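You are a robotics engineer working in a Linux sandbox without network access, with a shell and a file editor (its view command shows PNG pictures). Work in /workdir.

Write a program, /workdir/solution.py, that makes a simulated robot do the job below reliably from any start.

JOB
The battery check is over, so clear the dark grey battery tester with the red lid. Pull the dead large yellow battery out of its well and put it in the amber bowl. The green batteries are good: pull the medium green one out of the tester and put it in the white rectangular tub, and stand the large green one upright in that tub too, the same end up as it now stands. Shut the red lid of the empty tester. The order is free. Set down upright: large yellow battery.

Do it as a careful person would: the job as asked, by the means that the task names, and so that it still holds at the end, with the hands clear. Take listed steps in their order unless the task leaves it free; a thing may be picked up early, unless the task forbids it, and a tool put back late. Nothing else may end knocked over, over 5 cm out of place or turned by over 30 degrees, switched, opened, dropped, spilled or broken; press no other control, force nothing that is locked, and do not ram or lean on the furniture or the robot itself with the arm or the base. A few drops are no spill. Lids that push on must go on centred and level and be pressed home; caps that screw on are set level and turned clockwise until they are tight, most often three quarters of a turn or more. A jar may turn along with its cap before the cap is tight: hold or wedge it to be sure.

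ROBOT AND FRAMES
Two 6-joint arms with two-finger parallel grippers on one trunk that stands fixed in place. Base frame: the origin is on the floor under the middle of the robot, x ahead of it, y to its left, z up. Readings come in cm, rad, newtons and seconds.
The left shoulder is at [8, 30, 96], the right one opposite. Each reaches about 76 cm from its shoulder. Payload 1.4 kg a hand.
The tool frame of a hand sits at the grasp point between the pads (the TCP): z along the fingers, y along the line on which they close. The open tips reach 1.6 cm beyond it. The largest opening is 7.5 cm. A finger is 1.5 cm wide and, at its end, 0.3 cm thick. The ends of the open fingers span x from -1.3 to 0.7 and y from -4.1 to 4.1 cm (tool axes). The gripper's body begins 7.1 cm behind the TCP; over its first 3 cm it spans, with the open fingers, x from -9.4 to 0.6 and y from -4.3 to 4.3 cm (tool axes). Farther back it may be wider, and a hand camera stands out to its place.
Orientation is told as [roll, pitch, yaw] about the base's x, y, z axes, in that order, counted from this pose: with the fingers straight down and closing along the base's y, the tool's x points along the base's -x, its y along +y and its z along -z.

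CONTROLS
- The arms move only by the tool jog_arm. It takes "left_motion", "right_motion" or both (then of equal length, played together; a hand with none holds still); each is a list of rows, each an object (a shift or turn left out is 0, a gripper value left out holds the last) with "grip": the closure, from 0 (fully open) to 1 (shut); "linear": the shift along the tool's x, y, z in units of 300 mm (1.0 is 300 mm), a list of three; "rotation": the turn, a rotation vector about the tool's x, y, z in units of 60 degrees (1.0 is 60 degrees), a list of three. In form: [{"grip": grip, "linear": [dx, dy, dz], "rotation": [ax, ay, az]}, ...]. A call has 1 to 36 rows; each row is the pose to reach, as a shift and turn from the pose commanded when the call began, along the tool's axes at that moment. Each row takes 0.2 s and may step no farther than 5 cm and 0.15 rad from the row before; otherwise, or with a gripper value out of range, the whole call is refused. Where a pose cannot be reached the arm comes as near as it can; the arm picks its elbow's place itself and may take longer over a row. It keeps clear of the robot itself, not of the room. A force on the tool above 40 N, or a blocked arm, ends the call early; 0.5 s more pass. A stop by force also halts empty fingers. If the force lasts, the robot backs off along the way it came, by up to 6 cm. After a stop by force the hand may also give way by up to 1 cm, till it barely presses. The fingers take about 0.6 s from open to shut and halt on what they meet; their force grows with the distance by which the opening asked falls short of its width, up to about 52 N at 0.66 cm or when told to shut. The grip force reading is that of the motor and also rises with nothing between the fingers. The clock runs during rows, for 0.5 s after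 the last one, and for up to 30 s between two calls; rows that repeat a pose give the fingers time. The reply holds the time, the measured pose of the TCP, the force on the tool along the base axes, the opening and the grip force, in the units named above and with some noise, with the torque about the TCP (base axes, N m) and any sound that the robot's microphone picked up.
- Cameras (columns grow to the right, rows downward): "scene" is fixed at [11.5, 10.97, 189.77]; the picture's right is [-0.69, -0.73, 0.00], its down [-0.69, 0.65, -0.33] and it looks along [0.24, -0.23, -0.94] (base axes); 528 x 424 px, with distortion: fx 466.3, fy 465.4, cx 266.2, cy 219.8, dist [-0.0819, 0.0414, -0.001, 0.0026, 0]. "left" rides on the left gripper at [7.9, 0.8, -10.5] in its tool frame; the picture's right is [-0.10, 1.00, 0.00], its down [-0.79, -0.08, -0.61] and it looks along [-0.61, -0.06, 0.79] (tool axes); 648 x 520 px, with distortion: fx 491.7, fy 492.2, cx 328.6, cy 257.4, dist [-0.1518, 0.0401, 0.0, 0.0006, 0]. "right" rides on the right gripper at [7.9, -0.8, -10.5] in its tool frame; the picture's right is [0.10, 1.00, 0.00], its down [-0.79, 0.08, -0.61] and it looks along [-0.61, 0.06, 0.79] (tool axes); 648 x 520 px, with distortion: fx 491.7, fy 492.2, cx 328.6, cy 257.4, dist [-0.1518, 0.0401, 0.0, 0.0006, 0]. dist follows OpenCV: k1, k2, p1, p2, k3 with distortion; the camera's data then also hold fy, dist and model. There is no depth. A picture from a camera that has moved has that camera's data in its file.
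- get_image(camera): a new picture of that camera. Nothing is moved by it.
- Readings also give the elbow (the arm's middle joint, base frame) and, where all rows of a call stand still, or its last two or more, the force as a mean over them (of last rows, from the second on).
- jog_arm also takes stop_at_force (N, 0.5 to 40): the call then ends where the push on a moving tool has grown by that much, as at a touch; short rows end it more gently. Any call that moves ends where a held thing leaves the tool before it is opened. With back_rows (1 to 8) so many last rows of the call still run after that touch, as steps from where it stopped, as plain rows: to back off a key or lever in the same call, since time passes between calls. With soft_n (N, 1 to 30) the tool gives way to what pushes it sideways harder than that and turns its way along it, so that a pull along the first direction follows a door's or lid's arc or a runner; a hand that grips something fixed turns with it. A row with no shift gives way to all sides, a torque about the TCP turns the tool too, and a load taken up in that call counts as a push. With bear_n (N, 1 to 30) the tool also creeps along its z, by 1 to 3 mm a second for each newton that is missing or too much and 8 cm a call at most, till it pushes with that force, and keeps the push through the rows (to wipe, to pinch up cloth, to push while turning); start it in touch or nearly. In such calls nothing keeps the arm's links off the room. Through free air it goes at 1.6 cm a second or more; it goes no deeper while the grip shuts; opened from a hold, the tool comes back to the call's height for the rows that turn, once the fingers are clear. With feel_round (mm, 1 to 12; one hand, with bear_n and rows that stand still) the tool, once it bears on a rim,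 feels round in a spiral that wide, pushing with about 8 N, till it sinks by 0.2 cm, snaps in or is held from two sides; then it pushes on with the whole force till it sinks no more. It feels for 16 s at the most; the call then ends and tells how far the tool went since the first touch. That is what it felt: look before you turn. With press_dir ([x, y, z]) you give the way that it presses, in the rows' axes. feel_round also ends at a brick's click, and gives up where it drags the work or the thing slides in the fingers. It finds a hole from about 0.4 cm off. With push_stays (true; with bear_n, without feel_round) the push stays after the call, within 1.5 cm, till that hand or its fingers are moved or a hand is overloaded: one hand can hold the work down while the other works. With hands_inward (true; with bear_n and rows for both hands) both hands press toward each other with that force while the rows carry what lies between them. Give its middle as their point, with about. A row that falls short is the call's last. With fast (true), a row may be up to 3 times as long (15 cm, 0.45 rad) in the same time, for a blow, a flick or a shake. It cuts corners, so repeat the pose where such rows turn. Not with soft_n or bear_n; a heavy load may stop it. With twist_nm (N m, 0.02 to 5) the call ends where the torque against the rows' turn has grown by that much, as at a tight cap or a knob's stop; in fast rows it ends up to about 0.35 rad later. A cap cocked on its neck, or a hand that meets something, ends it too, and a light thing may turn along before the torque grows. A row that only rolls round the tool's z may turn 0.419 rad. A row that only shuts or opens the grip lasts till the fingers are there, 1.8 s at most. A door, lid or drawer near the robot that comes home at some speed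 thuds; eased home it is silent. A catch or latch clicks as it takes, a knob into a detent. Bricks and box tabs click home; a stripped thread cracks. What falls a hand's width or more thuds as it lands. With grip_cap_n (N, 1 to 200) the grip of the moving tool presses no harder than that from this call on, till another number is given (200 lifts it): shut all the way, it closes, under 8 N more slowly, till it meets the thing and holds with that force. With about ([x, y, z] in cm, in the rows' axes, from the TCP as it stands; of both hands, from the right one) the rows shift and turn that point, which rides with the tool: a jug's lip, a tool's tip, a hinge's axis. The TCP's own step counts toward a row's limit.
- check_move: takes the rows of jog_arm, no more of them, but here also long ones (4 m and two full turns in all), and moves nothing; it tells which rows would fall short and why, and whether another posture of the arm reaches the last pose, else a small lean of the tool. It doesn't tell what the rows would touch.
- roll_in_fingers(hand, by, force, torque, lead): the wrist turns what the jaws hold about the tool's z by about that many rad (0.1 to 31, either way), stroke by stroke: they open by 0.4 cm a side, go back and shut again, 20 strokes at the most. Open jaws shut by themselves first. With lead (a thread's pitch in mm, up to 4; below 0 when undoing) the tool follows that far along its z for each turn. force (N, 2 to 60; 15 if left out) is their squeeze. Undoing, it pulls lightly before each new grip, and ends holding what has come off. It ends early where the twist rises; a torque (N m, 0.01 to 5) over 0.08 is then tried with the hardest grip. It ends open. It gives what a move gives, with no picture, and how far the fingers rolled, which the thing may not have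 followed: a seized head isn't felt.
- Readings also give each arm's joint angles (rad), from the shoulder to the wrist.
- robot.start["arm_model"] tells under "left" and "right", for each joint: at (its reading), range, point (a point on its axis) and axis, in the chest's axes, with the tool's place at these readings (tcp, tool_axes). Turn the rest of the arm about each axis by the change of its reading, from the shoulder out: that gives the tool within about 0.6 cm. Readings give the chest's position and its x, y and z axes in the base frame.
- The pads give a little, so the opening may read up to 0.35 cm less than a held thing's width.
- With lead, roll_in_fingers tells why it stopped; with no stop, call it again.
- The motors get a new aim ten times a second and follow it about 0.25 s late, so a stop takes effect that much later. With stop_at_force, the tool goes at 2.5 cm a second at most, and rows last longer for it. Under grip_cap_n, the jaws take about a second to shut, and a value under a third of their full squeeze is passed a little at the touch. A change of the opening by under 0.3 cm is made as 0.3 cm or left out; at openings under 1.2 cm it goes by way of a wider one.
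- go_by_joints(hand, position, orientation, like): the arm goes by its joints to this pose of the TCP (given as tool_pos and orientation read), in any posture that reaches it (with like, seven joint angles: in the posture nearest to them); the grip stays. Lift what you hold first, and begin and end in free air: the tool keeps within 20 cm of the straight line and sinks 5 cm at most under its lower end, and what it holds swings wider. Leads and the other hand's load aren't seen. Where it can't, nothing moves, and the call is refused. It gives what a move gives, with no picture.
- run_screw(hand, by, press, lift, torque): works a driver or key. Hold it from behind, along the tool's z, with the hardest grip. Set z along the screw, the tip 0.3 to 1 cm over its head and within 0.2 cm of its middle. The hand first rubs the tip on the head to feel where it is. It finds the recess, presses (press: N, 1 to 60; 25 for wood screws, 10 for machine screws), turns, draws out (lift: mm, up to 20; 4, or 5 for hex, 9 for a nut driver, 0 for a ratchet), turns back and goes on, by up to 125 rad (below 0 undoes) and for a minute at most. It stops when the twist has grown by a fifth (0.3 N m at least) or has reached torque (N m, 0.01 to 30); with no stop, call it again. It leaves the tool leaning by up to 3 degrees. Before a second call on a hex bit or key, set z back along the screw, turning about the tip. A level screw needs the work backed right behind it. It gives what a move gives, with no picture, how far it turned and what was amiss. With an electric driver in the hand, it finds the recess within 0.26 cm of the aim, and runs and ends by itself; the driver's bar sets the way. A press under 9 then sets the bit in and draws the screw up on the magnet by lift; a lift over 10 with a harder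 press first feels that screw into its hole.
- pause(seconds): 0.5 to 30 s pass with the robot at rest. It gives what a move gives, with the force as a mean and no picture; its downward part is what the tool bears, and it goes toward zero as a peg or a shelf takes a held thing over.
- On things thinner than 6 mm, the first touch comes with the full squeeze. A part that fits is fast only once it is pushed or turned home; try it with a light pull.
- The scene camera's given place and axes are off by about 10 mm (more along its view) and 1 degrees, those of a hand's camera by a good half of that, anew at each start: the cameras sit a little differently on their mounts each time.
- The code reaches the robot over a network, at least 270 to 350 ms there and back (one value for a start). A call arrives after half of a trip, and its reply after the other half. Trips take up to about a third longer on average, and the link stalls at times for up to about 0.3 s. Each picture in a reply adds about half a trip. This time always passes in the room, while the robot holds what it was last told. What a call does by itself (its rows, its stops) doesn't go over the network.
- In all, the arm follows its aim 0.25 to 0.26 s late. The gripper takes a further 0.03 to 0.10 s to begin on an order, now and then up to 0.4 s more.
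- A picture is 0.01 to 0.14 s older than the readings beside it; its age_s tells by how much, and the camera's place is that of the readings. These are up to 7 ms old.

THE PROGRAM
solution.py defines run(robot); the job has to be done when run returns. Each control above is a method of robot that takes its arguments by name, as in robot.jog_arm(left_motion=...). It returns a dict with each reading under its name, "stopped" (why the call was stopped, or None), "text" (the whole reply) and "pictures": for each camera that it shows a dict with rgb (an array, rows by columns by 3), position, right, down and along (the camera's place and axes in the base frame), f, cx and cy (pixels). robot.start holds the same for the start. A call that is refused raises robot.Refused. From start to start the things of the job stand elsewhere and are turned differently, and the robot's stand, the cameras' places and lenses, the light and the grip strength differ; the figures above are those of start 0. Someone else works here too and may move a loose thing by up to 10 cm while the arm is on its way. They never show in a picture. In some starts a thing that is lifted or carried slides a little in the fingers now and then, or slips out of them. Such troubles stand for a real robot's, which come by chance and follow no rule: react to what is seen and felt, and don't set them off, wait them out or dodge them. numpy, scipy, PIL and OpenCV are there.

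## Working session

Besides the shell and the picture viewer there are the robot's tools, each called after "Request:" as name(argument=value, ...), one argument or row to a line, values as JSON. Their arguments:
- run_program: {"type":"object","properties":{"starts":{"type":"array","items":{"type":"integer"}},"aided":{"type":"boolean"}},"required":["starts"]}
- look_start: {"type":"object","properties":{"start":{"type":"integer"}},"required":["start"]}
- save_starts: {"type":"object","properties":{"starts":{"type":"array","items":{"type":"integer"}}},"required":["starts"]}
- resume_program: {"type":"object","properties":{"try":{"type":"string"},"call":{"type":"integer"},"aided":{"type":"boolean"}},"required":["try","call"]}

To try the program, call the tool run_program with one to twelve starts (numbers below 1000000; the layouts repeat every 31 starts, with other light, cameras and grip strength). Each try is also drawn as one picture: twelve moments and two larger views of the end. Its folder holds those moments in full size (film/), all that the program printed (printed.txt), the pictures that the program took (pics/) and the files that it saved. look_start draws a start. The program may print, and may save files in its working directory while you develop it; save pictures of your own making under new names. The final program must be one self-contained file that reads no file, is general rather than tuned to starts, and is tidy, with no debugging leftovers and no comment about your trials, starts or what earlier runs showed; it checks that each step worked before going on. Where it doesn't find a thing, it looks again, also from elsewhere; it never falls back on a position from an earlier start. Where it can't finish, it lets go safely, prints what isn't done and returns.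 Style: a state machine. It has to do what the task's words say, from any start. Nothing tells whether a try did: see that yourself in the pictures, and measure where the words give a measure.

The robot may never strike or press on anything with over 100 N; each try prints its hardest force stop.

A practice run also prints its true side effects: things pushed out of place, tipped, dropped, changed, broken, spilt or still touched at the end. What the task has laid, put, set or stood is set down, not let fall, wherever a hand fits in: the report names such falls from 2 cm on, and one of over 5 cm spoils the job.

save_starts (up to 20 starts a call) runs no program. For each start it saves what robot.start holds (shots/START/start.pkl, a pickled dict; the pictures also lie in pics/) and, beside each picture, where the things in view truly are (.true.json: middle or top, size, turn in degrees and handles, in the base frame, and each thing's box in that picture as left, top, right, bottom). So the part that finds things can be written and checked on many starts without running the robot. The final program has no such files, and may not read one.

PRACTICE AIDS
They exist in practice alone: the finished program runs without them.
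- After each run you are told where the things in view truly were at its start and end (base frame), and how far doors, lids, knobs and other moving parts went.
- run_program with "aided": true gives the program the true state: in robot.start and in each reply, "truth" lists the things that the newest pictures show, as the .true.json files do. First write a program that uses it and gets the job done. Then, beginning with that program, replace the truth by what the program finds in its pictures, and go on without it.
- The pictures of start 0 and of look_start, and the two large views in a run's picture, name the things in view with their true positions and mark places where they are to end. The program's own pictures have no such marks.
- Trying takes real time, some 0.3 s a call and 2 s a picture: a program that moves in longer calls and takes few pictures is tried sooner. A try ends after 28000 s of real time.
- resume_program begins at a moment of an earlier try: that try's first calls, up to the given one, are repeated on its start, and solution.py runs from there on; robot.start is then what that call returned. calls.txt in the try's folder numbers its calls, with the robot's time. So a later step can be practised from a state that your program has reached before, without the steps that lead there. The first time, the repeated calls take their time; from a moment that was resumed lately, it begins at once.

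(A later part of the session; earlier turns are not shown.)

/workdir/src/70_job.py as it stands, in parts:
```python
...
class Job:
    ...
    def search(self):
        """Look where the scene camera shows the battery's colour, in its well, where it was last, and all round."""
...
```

View /workdir/v/ends094.png

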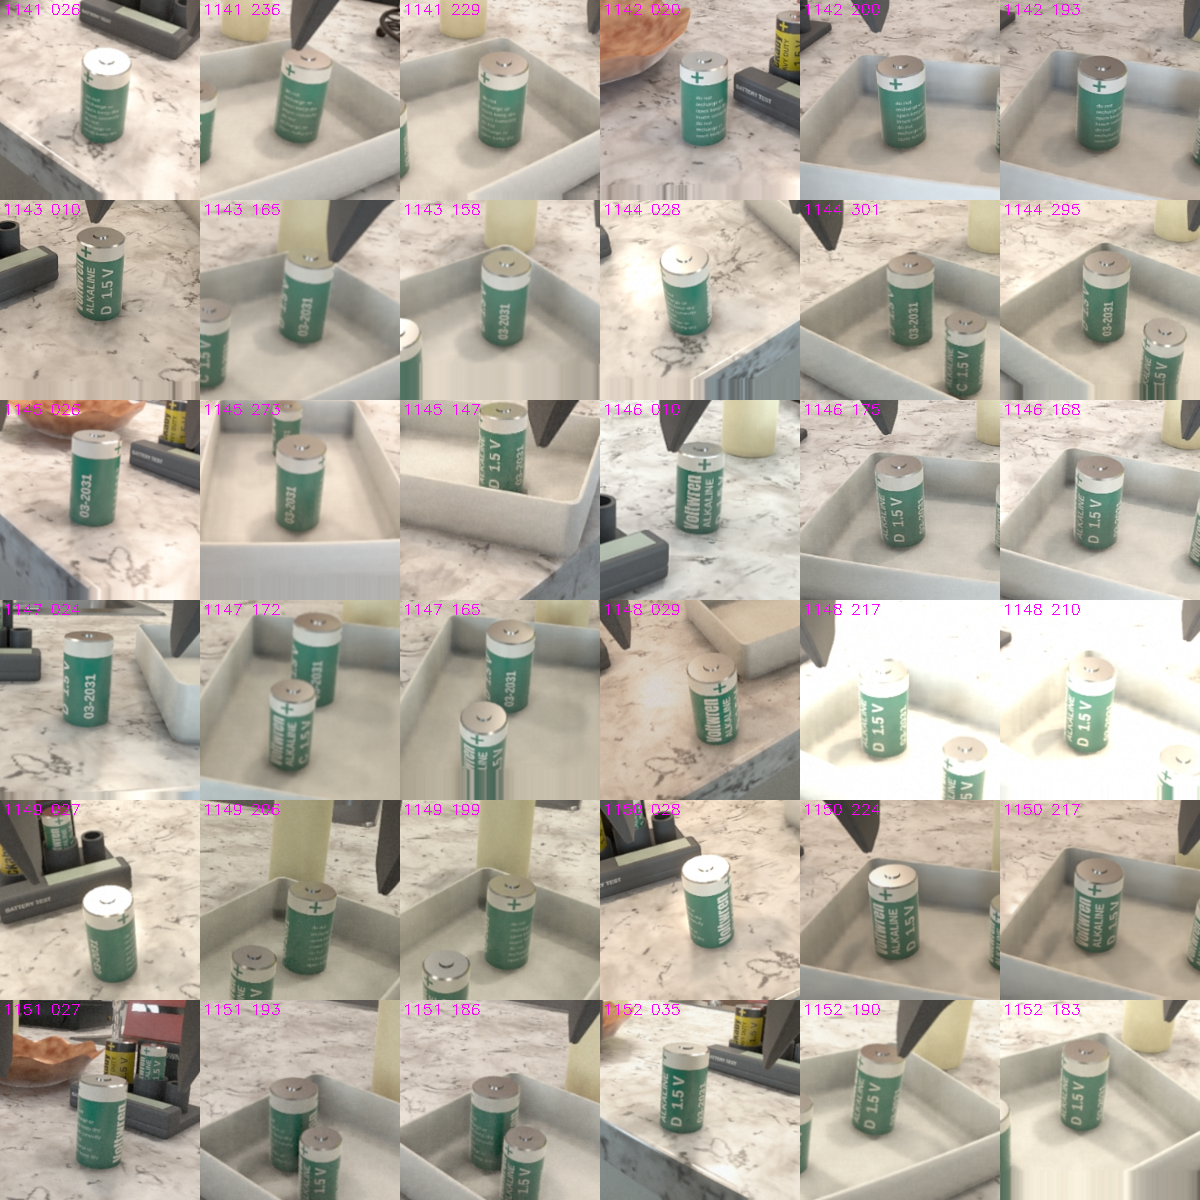

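View /workdir/runs/094_start1144/film.png

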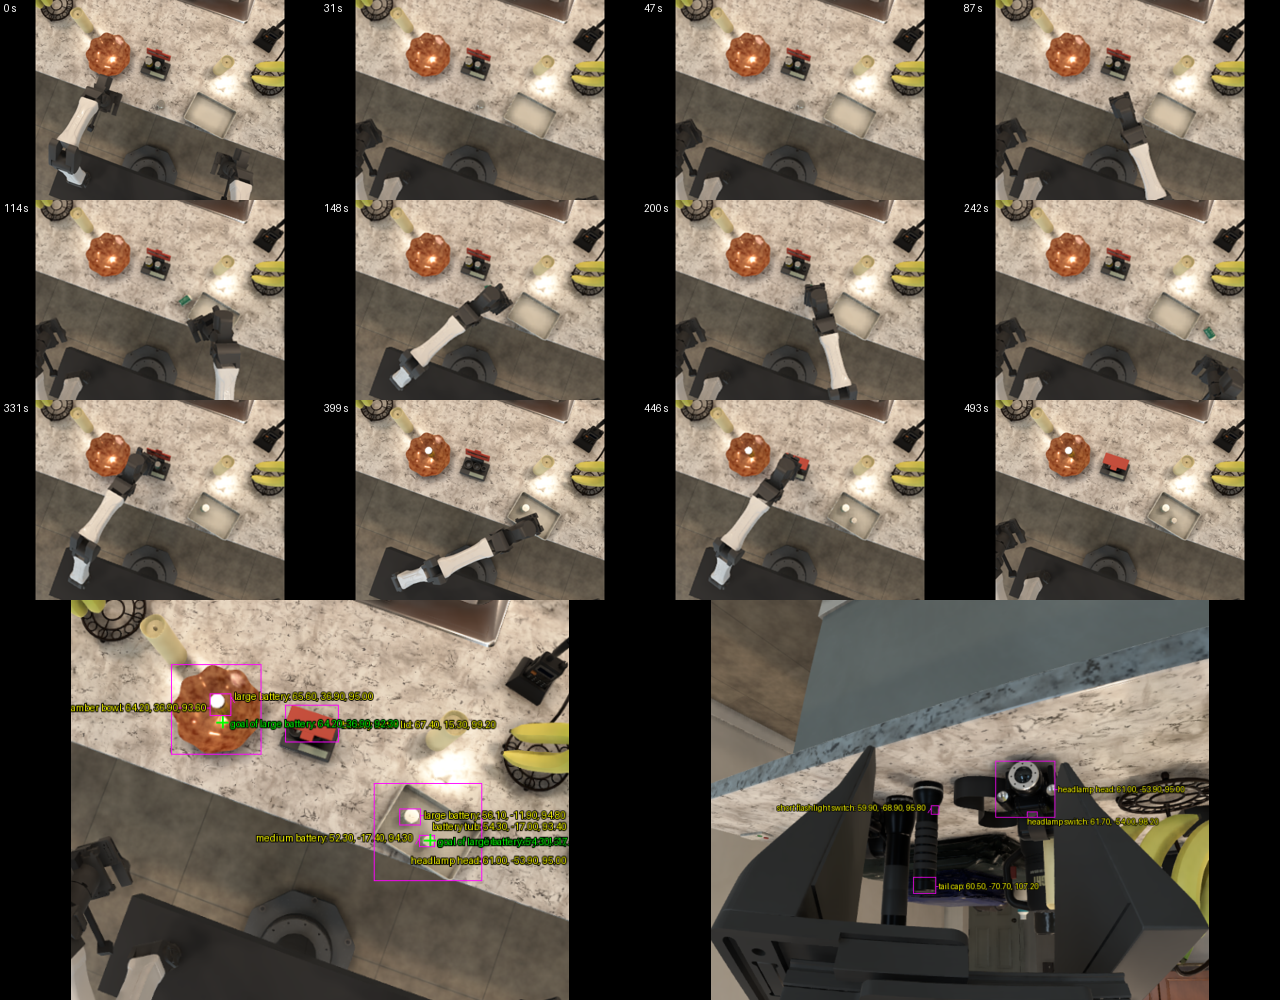

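View /workdir/runs/094_start1145/film.png

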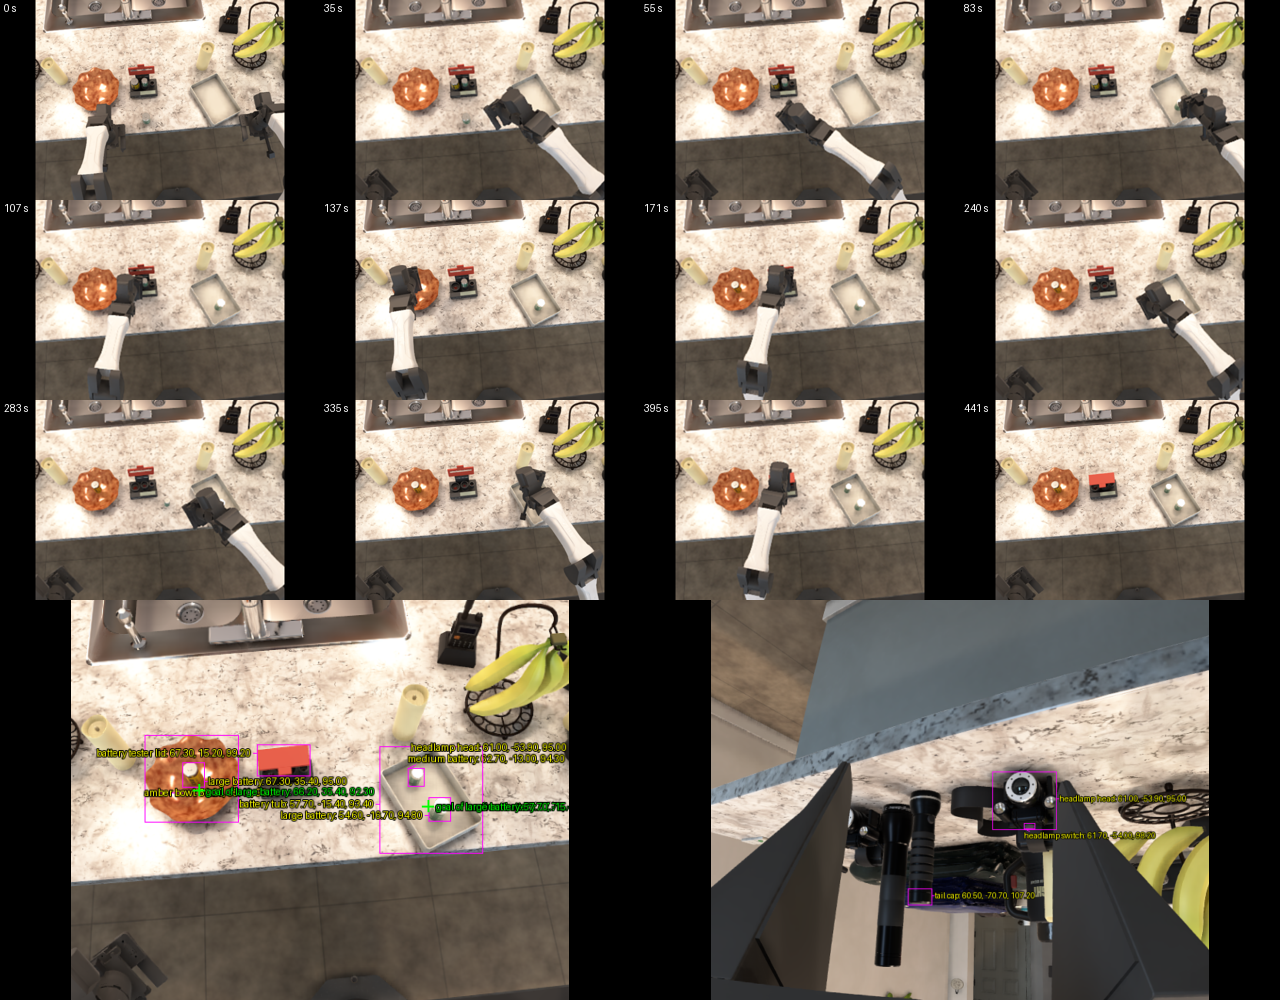

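```bash
cd /workdir && for r in 092_start1125 094_start1144; do echo == $r; ls runs/$r/pics | grep png | head -24 | tr '\n' ' '; echo; sed -n 36,56p runs/$r/calls.txt | tr '\n' ';'; echo; ls runs/$r/film; done
python3 - <<'E'
import glob,cv2,numpy as np
rows=[]
for r,lo,hi in (('092_start1125',23,60),('094_start1144',26,70)):
    fs=[f for f in sorted(glob.glob(f'/workdir/runs/{r}/pics/*.png')) if lo<=int(f.split('/')[-1][:3])<=hi]
    ims=[]
    for f in fs[:9]:
        im=cv2.imread(f)
        if 'scene' not in f: im=im[::-1,::-1]
        im=cv2.resize(im,(440,353)); cv2.putText(im,r[-4:]+' '+f.split('/')[-1][:-4],(4,20),0,0.6,(255,0,255),2); ims.append(im)
    while len(ims)%3: ims.append(ims[0]*0)
    cv2.imwrite(f'/workdir/v/k{r[-4:]}.png',np.vstack([np.hstack(ims[i:i+3]) for i in range(0,len(ims),3)]))
E
```

```text
== 092_start1125
000_left.png 000_right.png 000_scene.png 008_scene.png 011_left.png 013_left.png 014_scene.png 019_right.png 021_right.png 022_scene.png 023_scene.png 028_left.png 032_left.png 040_left.png 043_left.png 048_left.png 050_scene.png 058_scene.png 059_scene.png 062_right.png 067_right.png 075_right.png 077_right.png 084_right.png 
36 74.6 s jog_arm;37 75.0 s get_image;38 77.7 s jog_arm;39 78.0 s get_image;40 82.1 s jog_arm;41 83.5 s jog_arm;42 85.3 s jog_arm;43 86.9 s jog_arm;44 92.8 s jog_arm;45 93.1 s get_image;46 94.8 s get_image;47 100.4 s jog_arm;48 100.8 s get_image;49 110.6 s jog_arm;50 112.2 s jog_arm;51 113.8 s jog_arm;52 114.1 s get_image;53 116.0 s jog_arm;54 117.4 s jog_arm;55 118.5 s jog_arm;56 119.5 s jog_arm;
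00_0s.png
01_19s.png
02_39s.png
03_62s.png
04_84s.png
05_100s.png
06_133s.png
07_160s.png
08_200s.png
09_242s.png
10_300s.png
11_355s.png
== 094_start1144
000_left.png 000_right.png 000_scene.png 009_scene.png 012_left.png 014_left.png 015_scene.png 020_right.png 022_right.png 023_scene.png 024_scene.png 028_left.png 034_right.png 039_right.png 046_right.png 048_right.png 056_right.png 057_scene.png 065_scene.png 066_scene.png 068_right.png 071_right.png 073_right.png 076_right.png 
36 77.1 s get_image;37 79.8 s jog_arm;38 80.1 s get_image;39 82.1 s jog_arm;40 84.3 s jog_arm;41 85.3 s jog_arm;42 86.3 s jog_arm;43 87.3 s jog_arm;44 87.6 s get_image;45 88.8 s get_image;46 92.9 s jog_arm;47 94.3 s jog_arm;48 96.1 s jog_arm;49 97.8 s jog_arm;50 102.8 s jog_arm;51 103.1 s get_image;52 105.2 s get_image;53 110.4 s jog_arm;54 110.7 s get_image;55 113.8 s jog_arm;56 114.1 s get_image;
00_0s.png
01_31s.png
02_47s.png
03_87s.png
04_114s.png
05_148s.png
06_200s.png
07_242s.png
08_331s.png
09_399s.png
10_446s.png
11_493s.png
```

View /workdir/v/k1125.png

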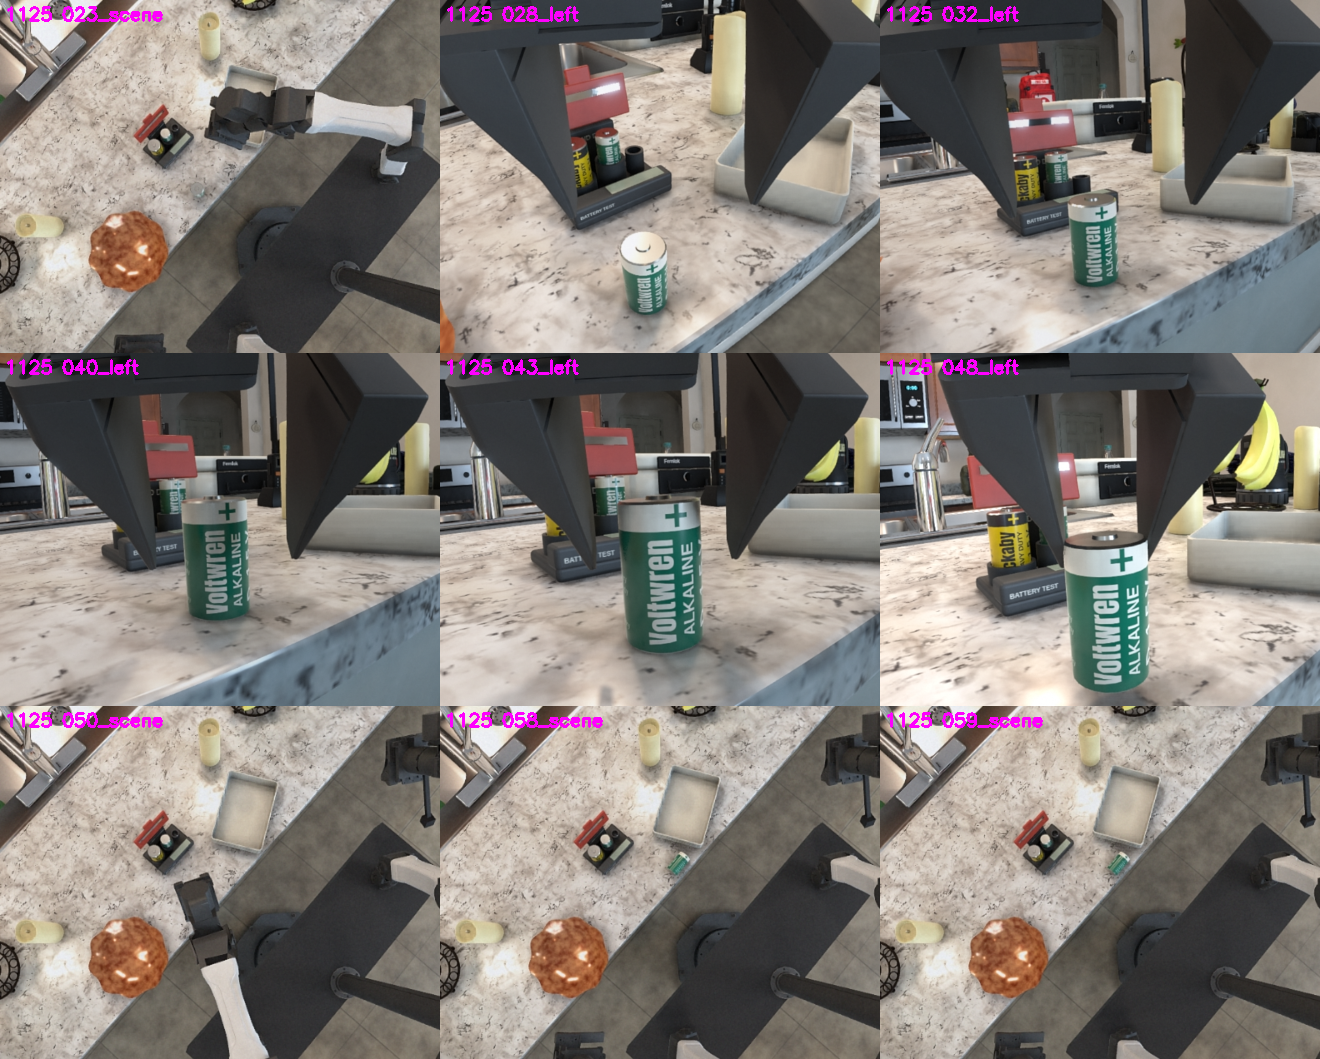

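View /workdir/v/k1144.png

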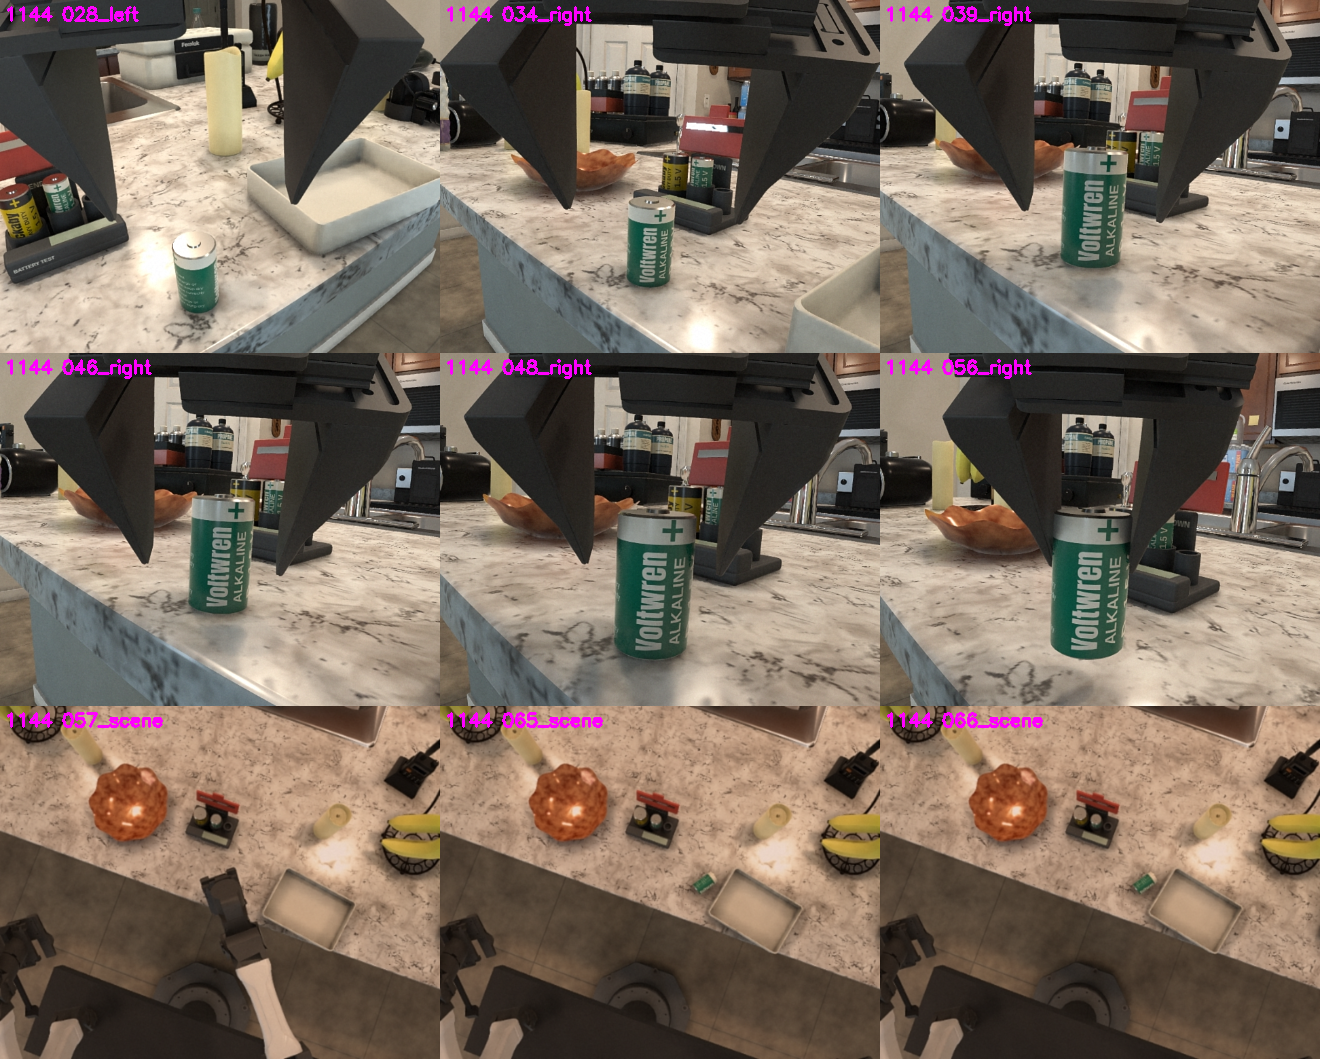

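```bash
cd /workdir && for d in runs/0[6-9]*; do if [ -f $d/log.txt ] && grep -q "SETBACK carry" $d/log.txt; then echo "=== $d"; grep -B6 -A9 "SETBACK carry" $d/log.txt | grep -v "find_\|fit " | cut -c1-260; fi; done | head -150
```

```text
=== runs/066_start116
[34] r t=63 n=14 read=[ 40.17   5.69 102.11] F=[-2.9 -0.8 -3.3] w=3.22 gf=56.9  
!! staged drop large green battery [ 38.97   7.91 100.4 ]
[35] r t=66 n=3 read=[ 39.94   5.52 101.97] F=[-2.6 -1.4 -1.7] w=6.52 gf=0.0  
[36] r t=67 n=3 read=[ 39.94   5.52 101.98] F=[-0.9 -0.1 -0.5] w=0.0 gf=41.4  
!! SETBACK carry staged drop
== recover large green battery 
[37] r t=69 n=3 read=[ 39.94   5.52 101.99] F=[-0.4  0.2  0.1] w=0.0 gf=41.2  
[38] r t=71 n=3 read=[ 39.95   5.53 101.99] F=[-0.4 -0.5 -1. ] w=5.88 gf=0.0  
== survey large green battery 
[39] r t=72 n=4 read=[ 38.37   3.74 107.2 ] F=[-0.8  0.7 -2.7] w=7.48 gf=0.1  
[40] r t=78 n=25 read=[ 26.88 -45.97 109.05] F=[3.2 0.  2.1] w=7.48 gf=0.0  
[41] pic scene large[37.7, 5.6, 94.4]
--
[136] r t=235 n=9 read=[ 46.75   1.68 103.71] F=[3.9 5.  0.9] w=2.41 gf=57.0  
!! staged drop medium green battery [ 46.23   3.83 102.37]
[137] r t=238 n=3 read=[ 46.66   1.67 103.55] F=[-1.5 -1.2 -1.7] w=6.47 gf=0.0  
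[138] r t=239 n=3 read=[ 46.67   1.71 103.61] F=[ 0.   0.2 -0.2] w=0.0 gf=38.9  
!! SETBACK carry staged drop
== recover medium green battery 
[139] r t=241 n=3 read=[ 46.67   1.71 103.61] F=[ 0.4 -0.1 -0.2] w=0.0 gf=38.5  
[140] r t=242 n=3 read=[ 46.67   1.69 103.59] F=[-0.4 -0.5 -1.3] w=3.89 gf=0.0  
== survey medium green battery 
[141] r t=244 n=3 read=[ 44.68  -0.11 106.7 ] F=[2.7 2.1 1.1] w=7.5 gf=0.1  
[142] r t=250 n=26 read=[ 26.72 -45.7  108.82] F=[ 3.2 -0.3  2. ] w=7.5 gf=0.0  
[143] pic scene lid[55.3, 10.4, 101.3]a100.0 medium[44.4, 6.9, 92.7]t90 tester[51.1, 10.2, 95.0] tub[44.3, -8.9, 93.4]
=== runs/066_start128
[40] r t=90 n=9 read=[ 56.89   5.18 100.48] F=[-0.5  0.  -1.6] w=3.22 gf=57.5  
!! staged drop large green battery [ 56.49   6.4  100.26]
[41] r t=92 n=3 read=[ 57.16   5.38 101.08] F=[5.7 4.1 1.2] w=6.5 gf=0.1  
[42] r t=93 n=3 read=[ 57.15   5.39 101.42] F=[ 0.   0.5 -1.7] w=0.0 gf=27.8  
!! SETBACK carry staged drop
== recover large green battery 
[43] r t=95 n=3 read=[ 57.15   5.39 101.44] F=[ 0.   0.4 -1.4] w=0.0 gf=28.0  
[44] r t=97 n=3 read=[ 57.15   5.45 101.52] F=[-0.6 -0.2 -2. ] w=5.86 gf=0.1  
== survey large green battery 
[45] r t=98 n=4 read=[ 54.77   3.73 106.12] F=[2.7 1.3 0. ] w=7.51 gf=0.1  
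[46] r t=104 n=24 read=[ 26.6  -42.79 108.61] F=[ 1.9 -0.4  0.3] w=7.51 gf=0.1  
[47] pic scene large[56.3, 11.1, 93.1]t90
--
[113] l t=210 n=10 read=[ 64.05  21.28 101.84] F=[ 5.7 -1.4 -0.6] w=3.19 gf=56.8  
!! staged drop large yellow battery [ 64.49  22.31 100.07]
[114] l t=211 n=3 read=[ 64.11  21.29 102.54] F=[ 3.1 -0.5 -0.5] w=6.5 gf=0.1  
[115] l t=213 n=3 read=[ 64.3   21.33 103.02] F=[ 5.2 -0.9 -1. ] w=0.0 gf=31.1  
!! SETBACK carry staged drop
== recover large yellow battery 
[116] l t=214 n=3 read=[ 64.3   21.33 103.03] F=[ 4.7 -1.2 -0.6] w=0.0 gf=31.0  
[117] l t=216 n=3 read=[ 64.29  21.3  103.05] F=[ 3.7 -0.2 -1.1] w=4.0 gf=0.1  
== survey large yellow battery 
[118] l t=218 n=4 read=[ 61.34  21.81 107.56] F=[ 4.9 -1.2  0.1] w=7.51 gf=0.0  
[119] l t=223 n=25 read=[ 25.3   42.28 109.04] F=[ 1.1 -2.3 -4.9] w=7.51 gf=0.0  
[120] pic scene bowl[65.9, 33.2, 93.6] large[61.0, 22.4, 94.7]t132 lid[70.1, 15.1, 101.3]a100.0 medium[66.7, 14.2, 96.2]
--
[192] l t=384 n=12 read=[ 57.62   5.06 101.08] F=[-11.9   4.4  -5.8] w=2.41 gf=57.1  
!! staged drop medium green battery [57.03  5.65 99.67]
[193] l t=386 n=3 read=[ 57.79   5.   101.26] F=[ 1.2 -1.6  1.2] w=6.53 gf=0.0  
[194] l t=388 n=3 read=[ 57.79   5.   101.26] F=[-0.9  0.1  0. ] w=0.0 gf=43.7  
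!! SETBACK carry staged drop
== recover medium green battery 
[195] l t=389 n=3 read=[ 57.79   5.   101.26] F=[-1.1  0.4  0.6] w=0.0 gf=44.1  
[196] l t=391 n=3 read=[ 57.8    5.01 101.27] F=[-0.9 -0.1  0. ] w=3.89 gf=0.1  
== survey medium green battery 
[197] l t=393 n=4 read=[ 55.07   6.25 106.63] F=[-1.4 -0.1 -2.6] w=7.51 gf=0.0  
[198] l t=397 n=20 read=[ 25.2   42.25 108.82] F=[ 1.  -0.2  0.1] w=7.51 gf=0.1  
[199] pic scene medium[52.5, -6.1, 92.7]t90
=== runs/066_start142
[33] r t=68 n=9 read=[ 43.37  -4.85 102.86] F=[6.1 4.1 2.3] w=3.22 gf=57.6  
!! staged drop large green battery [ 44.52  -4.87 100.32]
[34] r t=69 n=3 read=[ 43.52  -4.67 103.56] F=[3.  1.3 0.2] w=6.53 gf=0.2  
[35] r t=71 n=3 read=[ 43.52  -4.68 103.56] F=[1.1 0.8 0.8] w=0.0 gf=43.6  
!! SETBACK carry staged drop
== recover large green battery 
[36] r t=72 n=3 read=[ 43.52  -4.68 103.57] F=[1.1 1.6 1.3] w=0.0 gf=43.6  
[37] r t=74 n=3 read=[ 43.66  -4.6  103.68] F=[3.6 1.7 1. ] w=5.84 gf=0.0  
== survey large green battery 
[38] r t=76 n=4 read=[ 41.17  -6.2  108.2 ] F=[ 0.5  0.5 -2. ] w=7.5 gf=0.0  
[39] r t=81 n=22 read=[ 25.59 -45.25 109.6 ] F=[ 2.7 -1.7  2.8] w=7.5 gf=0.0  
[40] pic scene large[45.8, 0.1, 93.1]t90
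--
[102] l t=182 n=17 read=[ 57.12  22.56 102.24] F=[ 2.2  0.  -0.9] w=3.17 gf=57.2  
!! staged drop large yellow battery [ 57.4   23.91 100.53]
[103] l t=184 n=3 read=[ 57.3   22.62 102.54] F=[-3.5 -0.1 -2.4] w=6.47 gf=0.1  
[104] l t=186 n=3 read=[ 57.45  22.47 102.86] F=[-1.  -0.6 -0.2] w=0.0 gf=38.5  
!! SETBACK carry staged drop
== recover large yellow battery 
[105] l t=187 n=3 read=[ 57.45  22.47 102.86] F=[-1.1  0.6 -0.2] w=0.0 gf=38.3  
[106] l t=189 n=3 read=[ 57.63  22.52 102.97] F=[-0.1 -0.3  1.2] w=4.0 gf=0.1  
== survey large yellow battery 
[107] l t=190 n=4 read=[ 54.69  22.84 107.36] F=[ 3.3 -0.1 -0.2] w=7.5 gf=0.1  
[108] l t=194 n=15 read=[ 25.8   41.71 109.02] F=[-0.9  0.3 -0.9] w=7.5 gf=0.1  
[109] pic scene bowl[57.1, 23.1, 93.6] large[56.2, 23.9, 93.7]t90
--
[190] l t=330 n=10 read=[ 49.14  -5.92 100.65] F=[-4.4  3.1 -5.1] w=2.42 gf=56.5  
!! staged drop medium green battery [49.3  -4.66 99.58]
[191] l t=332 n=3 read=[ 49.13  -5.93 100.69] F=[ 1.9 -1.8  0.2] w=6.53 gf=0.0  
[192] l t=333 n=3 read=[ 49.13  -5.94 100.71] F=[ 1.9 -0.8 -1.6] w=0.0 gf=42.3  
!! SETBACK carry staged drop
== recover medium green battery 
[193] l t=335 n=3 read=[ 49.13  -5.94 100.73] F=[ 1.  -1.4 -1.4] w=0.0 gf=41.9  
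[194] l t=337 n=3 read=[ 49.12  -5.96 100.75] F=[ 1.  -1.  -0.5] w=3.9 gf=0.0  
== survey medium green battery 
[195] l t=338 n=4 read=[ 47.09  -4.26 106.49] F=[-3.7  2.8 -4.9] w=7.5 gf=0.0  
[196] l t=344 n=22 read=[ 25.73  41.65 108.79] F=[ 2.  -0.2  3.3] w=7.5 gf=0.1  
[197] pic scene medium[45.9, -3.2, 92.7]t90
=== runs/066_start94
[39] r t=74 n=6 read=[ 50.96   3.32 103.7 ] F=[-10.1  -7.   -6.7] w=3.16 gf=54.9  
!! staged drop large green battery [ 45.81   1.87 100.46]
[40] r t=76 n=3 read=[ 51.01   3.42 104.07] F=[-4.  -2.5 -3.8] w=6.47 gf=0.1  ['heard: thud']
[41] r t=78 n=3 read=[ 51.13   3.52 104.17] F=[-1.2  0.9 -0.2] w=0.0 gf=37.3  
!! SETBACK carry staged drop
== recover large green battery 
[42] r t=80 n=3 read=[ 51.13   3.52 104.17] F=[0.4 0.8 0.2] w=0.0 gf=37.3  
[43] r t=81 n=3 read=[ 51.13   3.53 104.18] F=[1.  0.7 0.2] w=5.83 gf=0.0  
== survey large green battery 
[44] r t=83 n=4 read=[ 48.76   1.72 107.19] F=[2.9 2.7 0.9] w=7.51 gf=0.0  
[45] r t=88 n=20 read=[ 30.58 -41.76 109.14] F=[ 0.6  0.2 -1.5] w=7.51 gf=0.0  
[46] pic scene large[30.9, 14.0, 3.0]
--
[211] l t=518 n=10 read=[ 63.68  21.18 101.73] F=[ 6.9 -1.3 -0.1] w=3.19 gf=55.2  
!! staged drop large yellow battery [ 59.28  20.8  100.44]
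[212] l t=520 n=3 read=[ 63.92  21.13 102.56] F=[ 2.8 -0.7 -1.7] w=6.5 gf=0.1  
[213] l t=522 n=3 read=[ 63.93  21.12 102.86] F=[ 2.9 -0.1 -2.2] w=0.0 gf=42.2  
!! SETBACK carry staged drop
== recover large yellow battery 
[214] l t=523 n=3 read=[ 63.93  21.12 102.88] F=[ 3.7 -1.2 -0.9] w=0.0 gf=42.3  
[215] l t=525 n=3 read=[ 63.9   21.14 103.  ] F=[ 3.4 -0.3 -0.9] w=4.0 gf=0.1  
== survey large yellow battery 
[216] l t=527 n=4 read=[ 61.07  21.57 107.48] F=[ 4.3 -1.7  0.5] w=7.51 gf=0.2  
[217] l t=533 n=25 read=[ 31.18  43.56 109.38] F=[ 0.5 -0.5 -2.4] w=7.51 gf=0.1  
[218] pic scene large[65.1, 19.3, 97.2]
--
[282] l t=630 n=9 read=[ 62.77   6.31 100.58] F=[ 8.2 -3.2  0.8] w=2.44 gf=54.8  
!! staged drop medium green battery [58.27  6.1  99.75]
[283] l t=631 n=3 read=[ 62.86   6.26 100.68] F=[ 6.  -2.3  0.9] w=6.44 gf=0.1  
[284] l t=633 n=3 read=[ 62.93   6.22 100.82] F=[ 2.3 -0.2 -1.5] w=0.0 gf=41.4  
!! SETBACK carry staged drop
== recover medium green battery 
[285] l t=634 n=3 read=[ 62.93   6.22 100.84] F=[ 1.9 -0.8 -1. ] w=0.0 gf=40.8  
[286] l t=636 n=3 read=[ 62.93   6.22 100.86] F=[ 2.5 -0.3 -0.3] w=3.89 gf=0.0  
== survey medium green battery 
[287] l t=638 n=4 read=[ 60.13   7.54 106.39] F=[-2.1  0.9 -3.1] w=7.51 gf=0.2  
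[288] l t=643 n=20 read=[ 31.02  43.33 109.23] F=[2.9 0.6 2.5] w=7.51 gf=0.1  
[289] pic scene medium[66.8, 4.6, 92.7]t90
=== runs/066_start95
[81] l t=153 n=6 read=[ 63.6   20.84 103.12] F=[ 2.7 -1.1 -0.3] w=3.19 gf=57.9  
!! staged drop large yellow battery [ 62.49  20.62 103.13]
[82] l t=154 n=3 read=[ 63.72  20.87 103.89] F=[ 4.5 -1.6  0.7] w=6.5 gf=0.1  
[83] l t=156 n=3 read=[ 63.82  20.94 104.01] F=[ 0.9  0.3 -1.3] w=0.0 gf=43.0  
!! SETBACK carry staged drop
== recover large yellow battery 
```

```bash
cd /workdir && python3 - <<'E'
import glob,re,numpy as np,pickle
out=[]
for f in sorted(glob.glob('runs/0[6-9]*/log.txt')):
    L=open(f).read().split('\n')
    for i,l in enumerate(L):
        if l.startswith('== carry'):
            name=l[9:].strip(); seg=[]
            for m in L[i+1:]:
                if m.startswith('=='): nxt=m; break
                seg.append(m)
            zs=[float(re.search(r'read=\[([^\]]*)\]',m).group(1).split()[2]) for m in seg if 'read=' in m]
            pics=[m for m in seg if re.search(r'\] pic (left|right)',m)]
            if not zs or not pics or not nxt.startswith('== lower') or 'True' not in nxt: continue
            t=re.findall(name.split()[0]+r'\[([^\]]*)\](t[\d.]+)?',pics[-1])
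            z=[float(x[0].split(',')[2]) for x in t if not x[1] or float(x[1][1:])<20]
            z=[v for v in z if v>96]
            if len(z)!=1: continue
            half=3.05 if 'large' in name else 2.5; rim=91.4+(4.5 if 'yellow' in name else 4.0)
            out.append((f.split('/')[1],name,round(z[0]-half-rim,2),round(zs[0]-zs[-1],2)))
for n in ('large green','medium','yellow'):
    a=np.array([[o[2],o[3],o[2]+o[3]] for o in out if n in o[1]]); print(n,len(a)); print(np.percentile(a,[0,5,25,50,75,95,100],axis=0).T.round(2))
print(sorted(out,key=lambda o:o[2]+o[3])[:12])
E
grep -n "Cell(" -A2 src/40_things.py | tail -12
```

```text
large green 76
[[-0.15  0.12  0.35  0.5   0.88  2.17  2.25]
 [-1.27 -0.74 -0.42  0.    0.    0.33  0.87]
 [-0.35 -0.18  0.05  0.45  0.8   2.26  2.64]]
medium 57
[[-1.2  -0.6   0.1   0.4   0.7   1.94  2.4 ]
 [-0.96 -0.49 -0.19  0.    0.    0.23  0.95]
 [-1.4  -0.73  0.    0.34  0.8   1.99  2.57]]
yellow 76
[[-0.65 -0.18  0.15  0.45  0.88  1.45  1.85]
 [-0.88 -0.73 -0.12  0.    0.    0.06  0.58]
 [-0.86 -0.36 -0.05  0.35  0.75  1.45  1.85]]
[('081_start252', 'medium green battery', -1.2, -0.2), ('074_start222', 'medium green battery', -1.2, 0.0), ('075_start235', 'medium green battery', -1.0, 0.0), ('075_start231', 'large yellow battery', -0.05, -0.81), ('081_start249', 'medium green battery', -0.5, -0.16), ('081_start269', 'large yellow battery', -0.65, 0.0), ('081_start268', 'medium green battery', 0.4, -0.96), ('077_start263', 'large yellow battery', -0.05, -0.5), ('074_start232', 'medium green battery', -0.3, -0.23), ('079_start302', 'medium green battery', 0.0, -0.47), ('075_start225', 'medium green battery', 0.2, -0.66), ('074_start222', 'large yellow battery', -0.15, -0.21)]
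141:    return [Cell("large green battery", "green", 1.62, 6.1, 4.8, None, "tub", True),
142:            Cell("large yellow battery", "yellow", 1.62, 6.1, 4.85, np.array([-3, 3.4, 4.25]), "bowl", True),
143:            Cell("medium green battery", "green", 1.27, 5.0, 3.9, np.array([-3, -0.8, 4.8]), "tub", False)]
144-
145-
```

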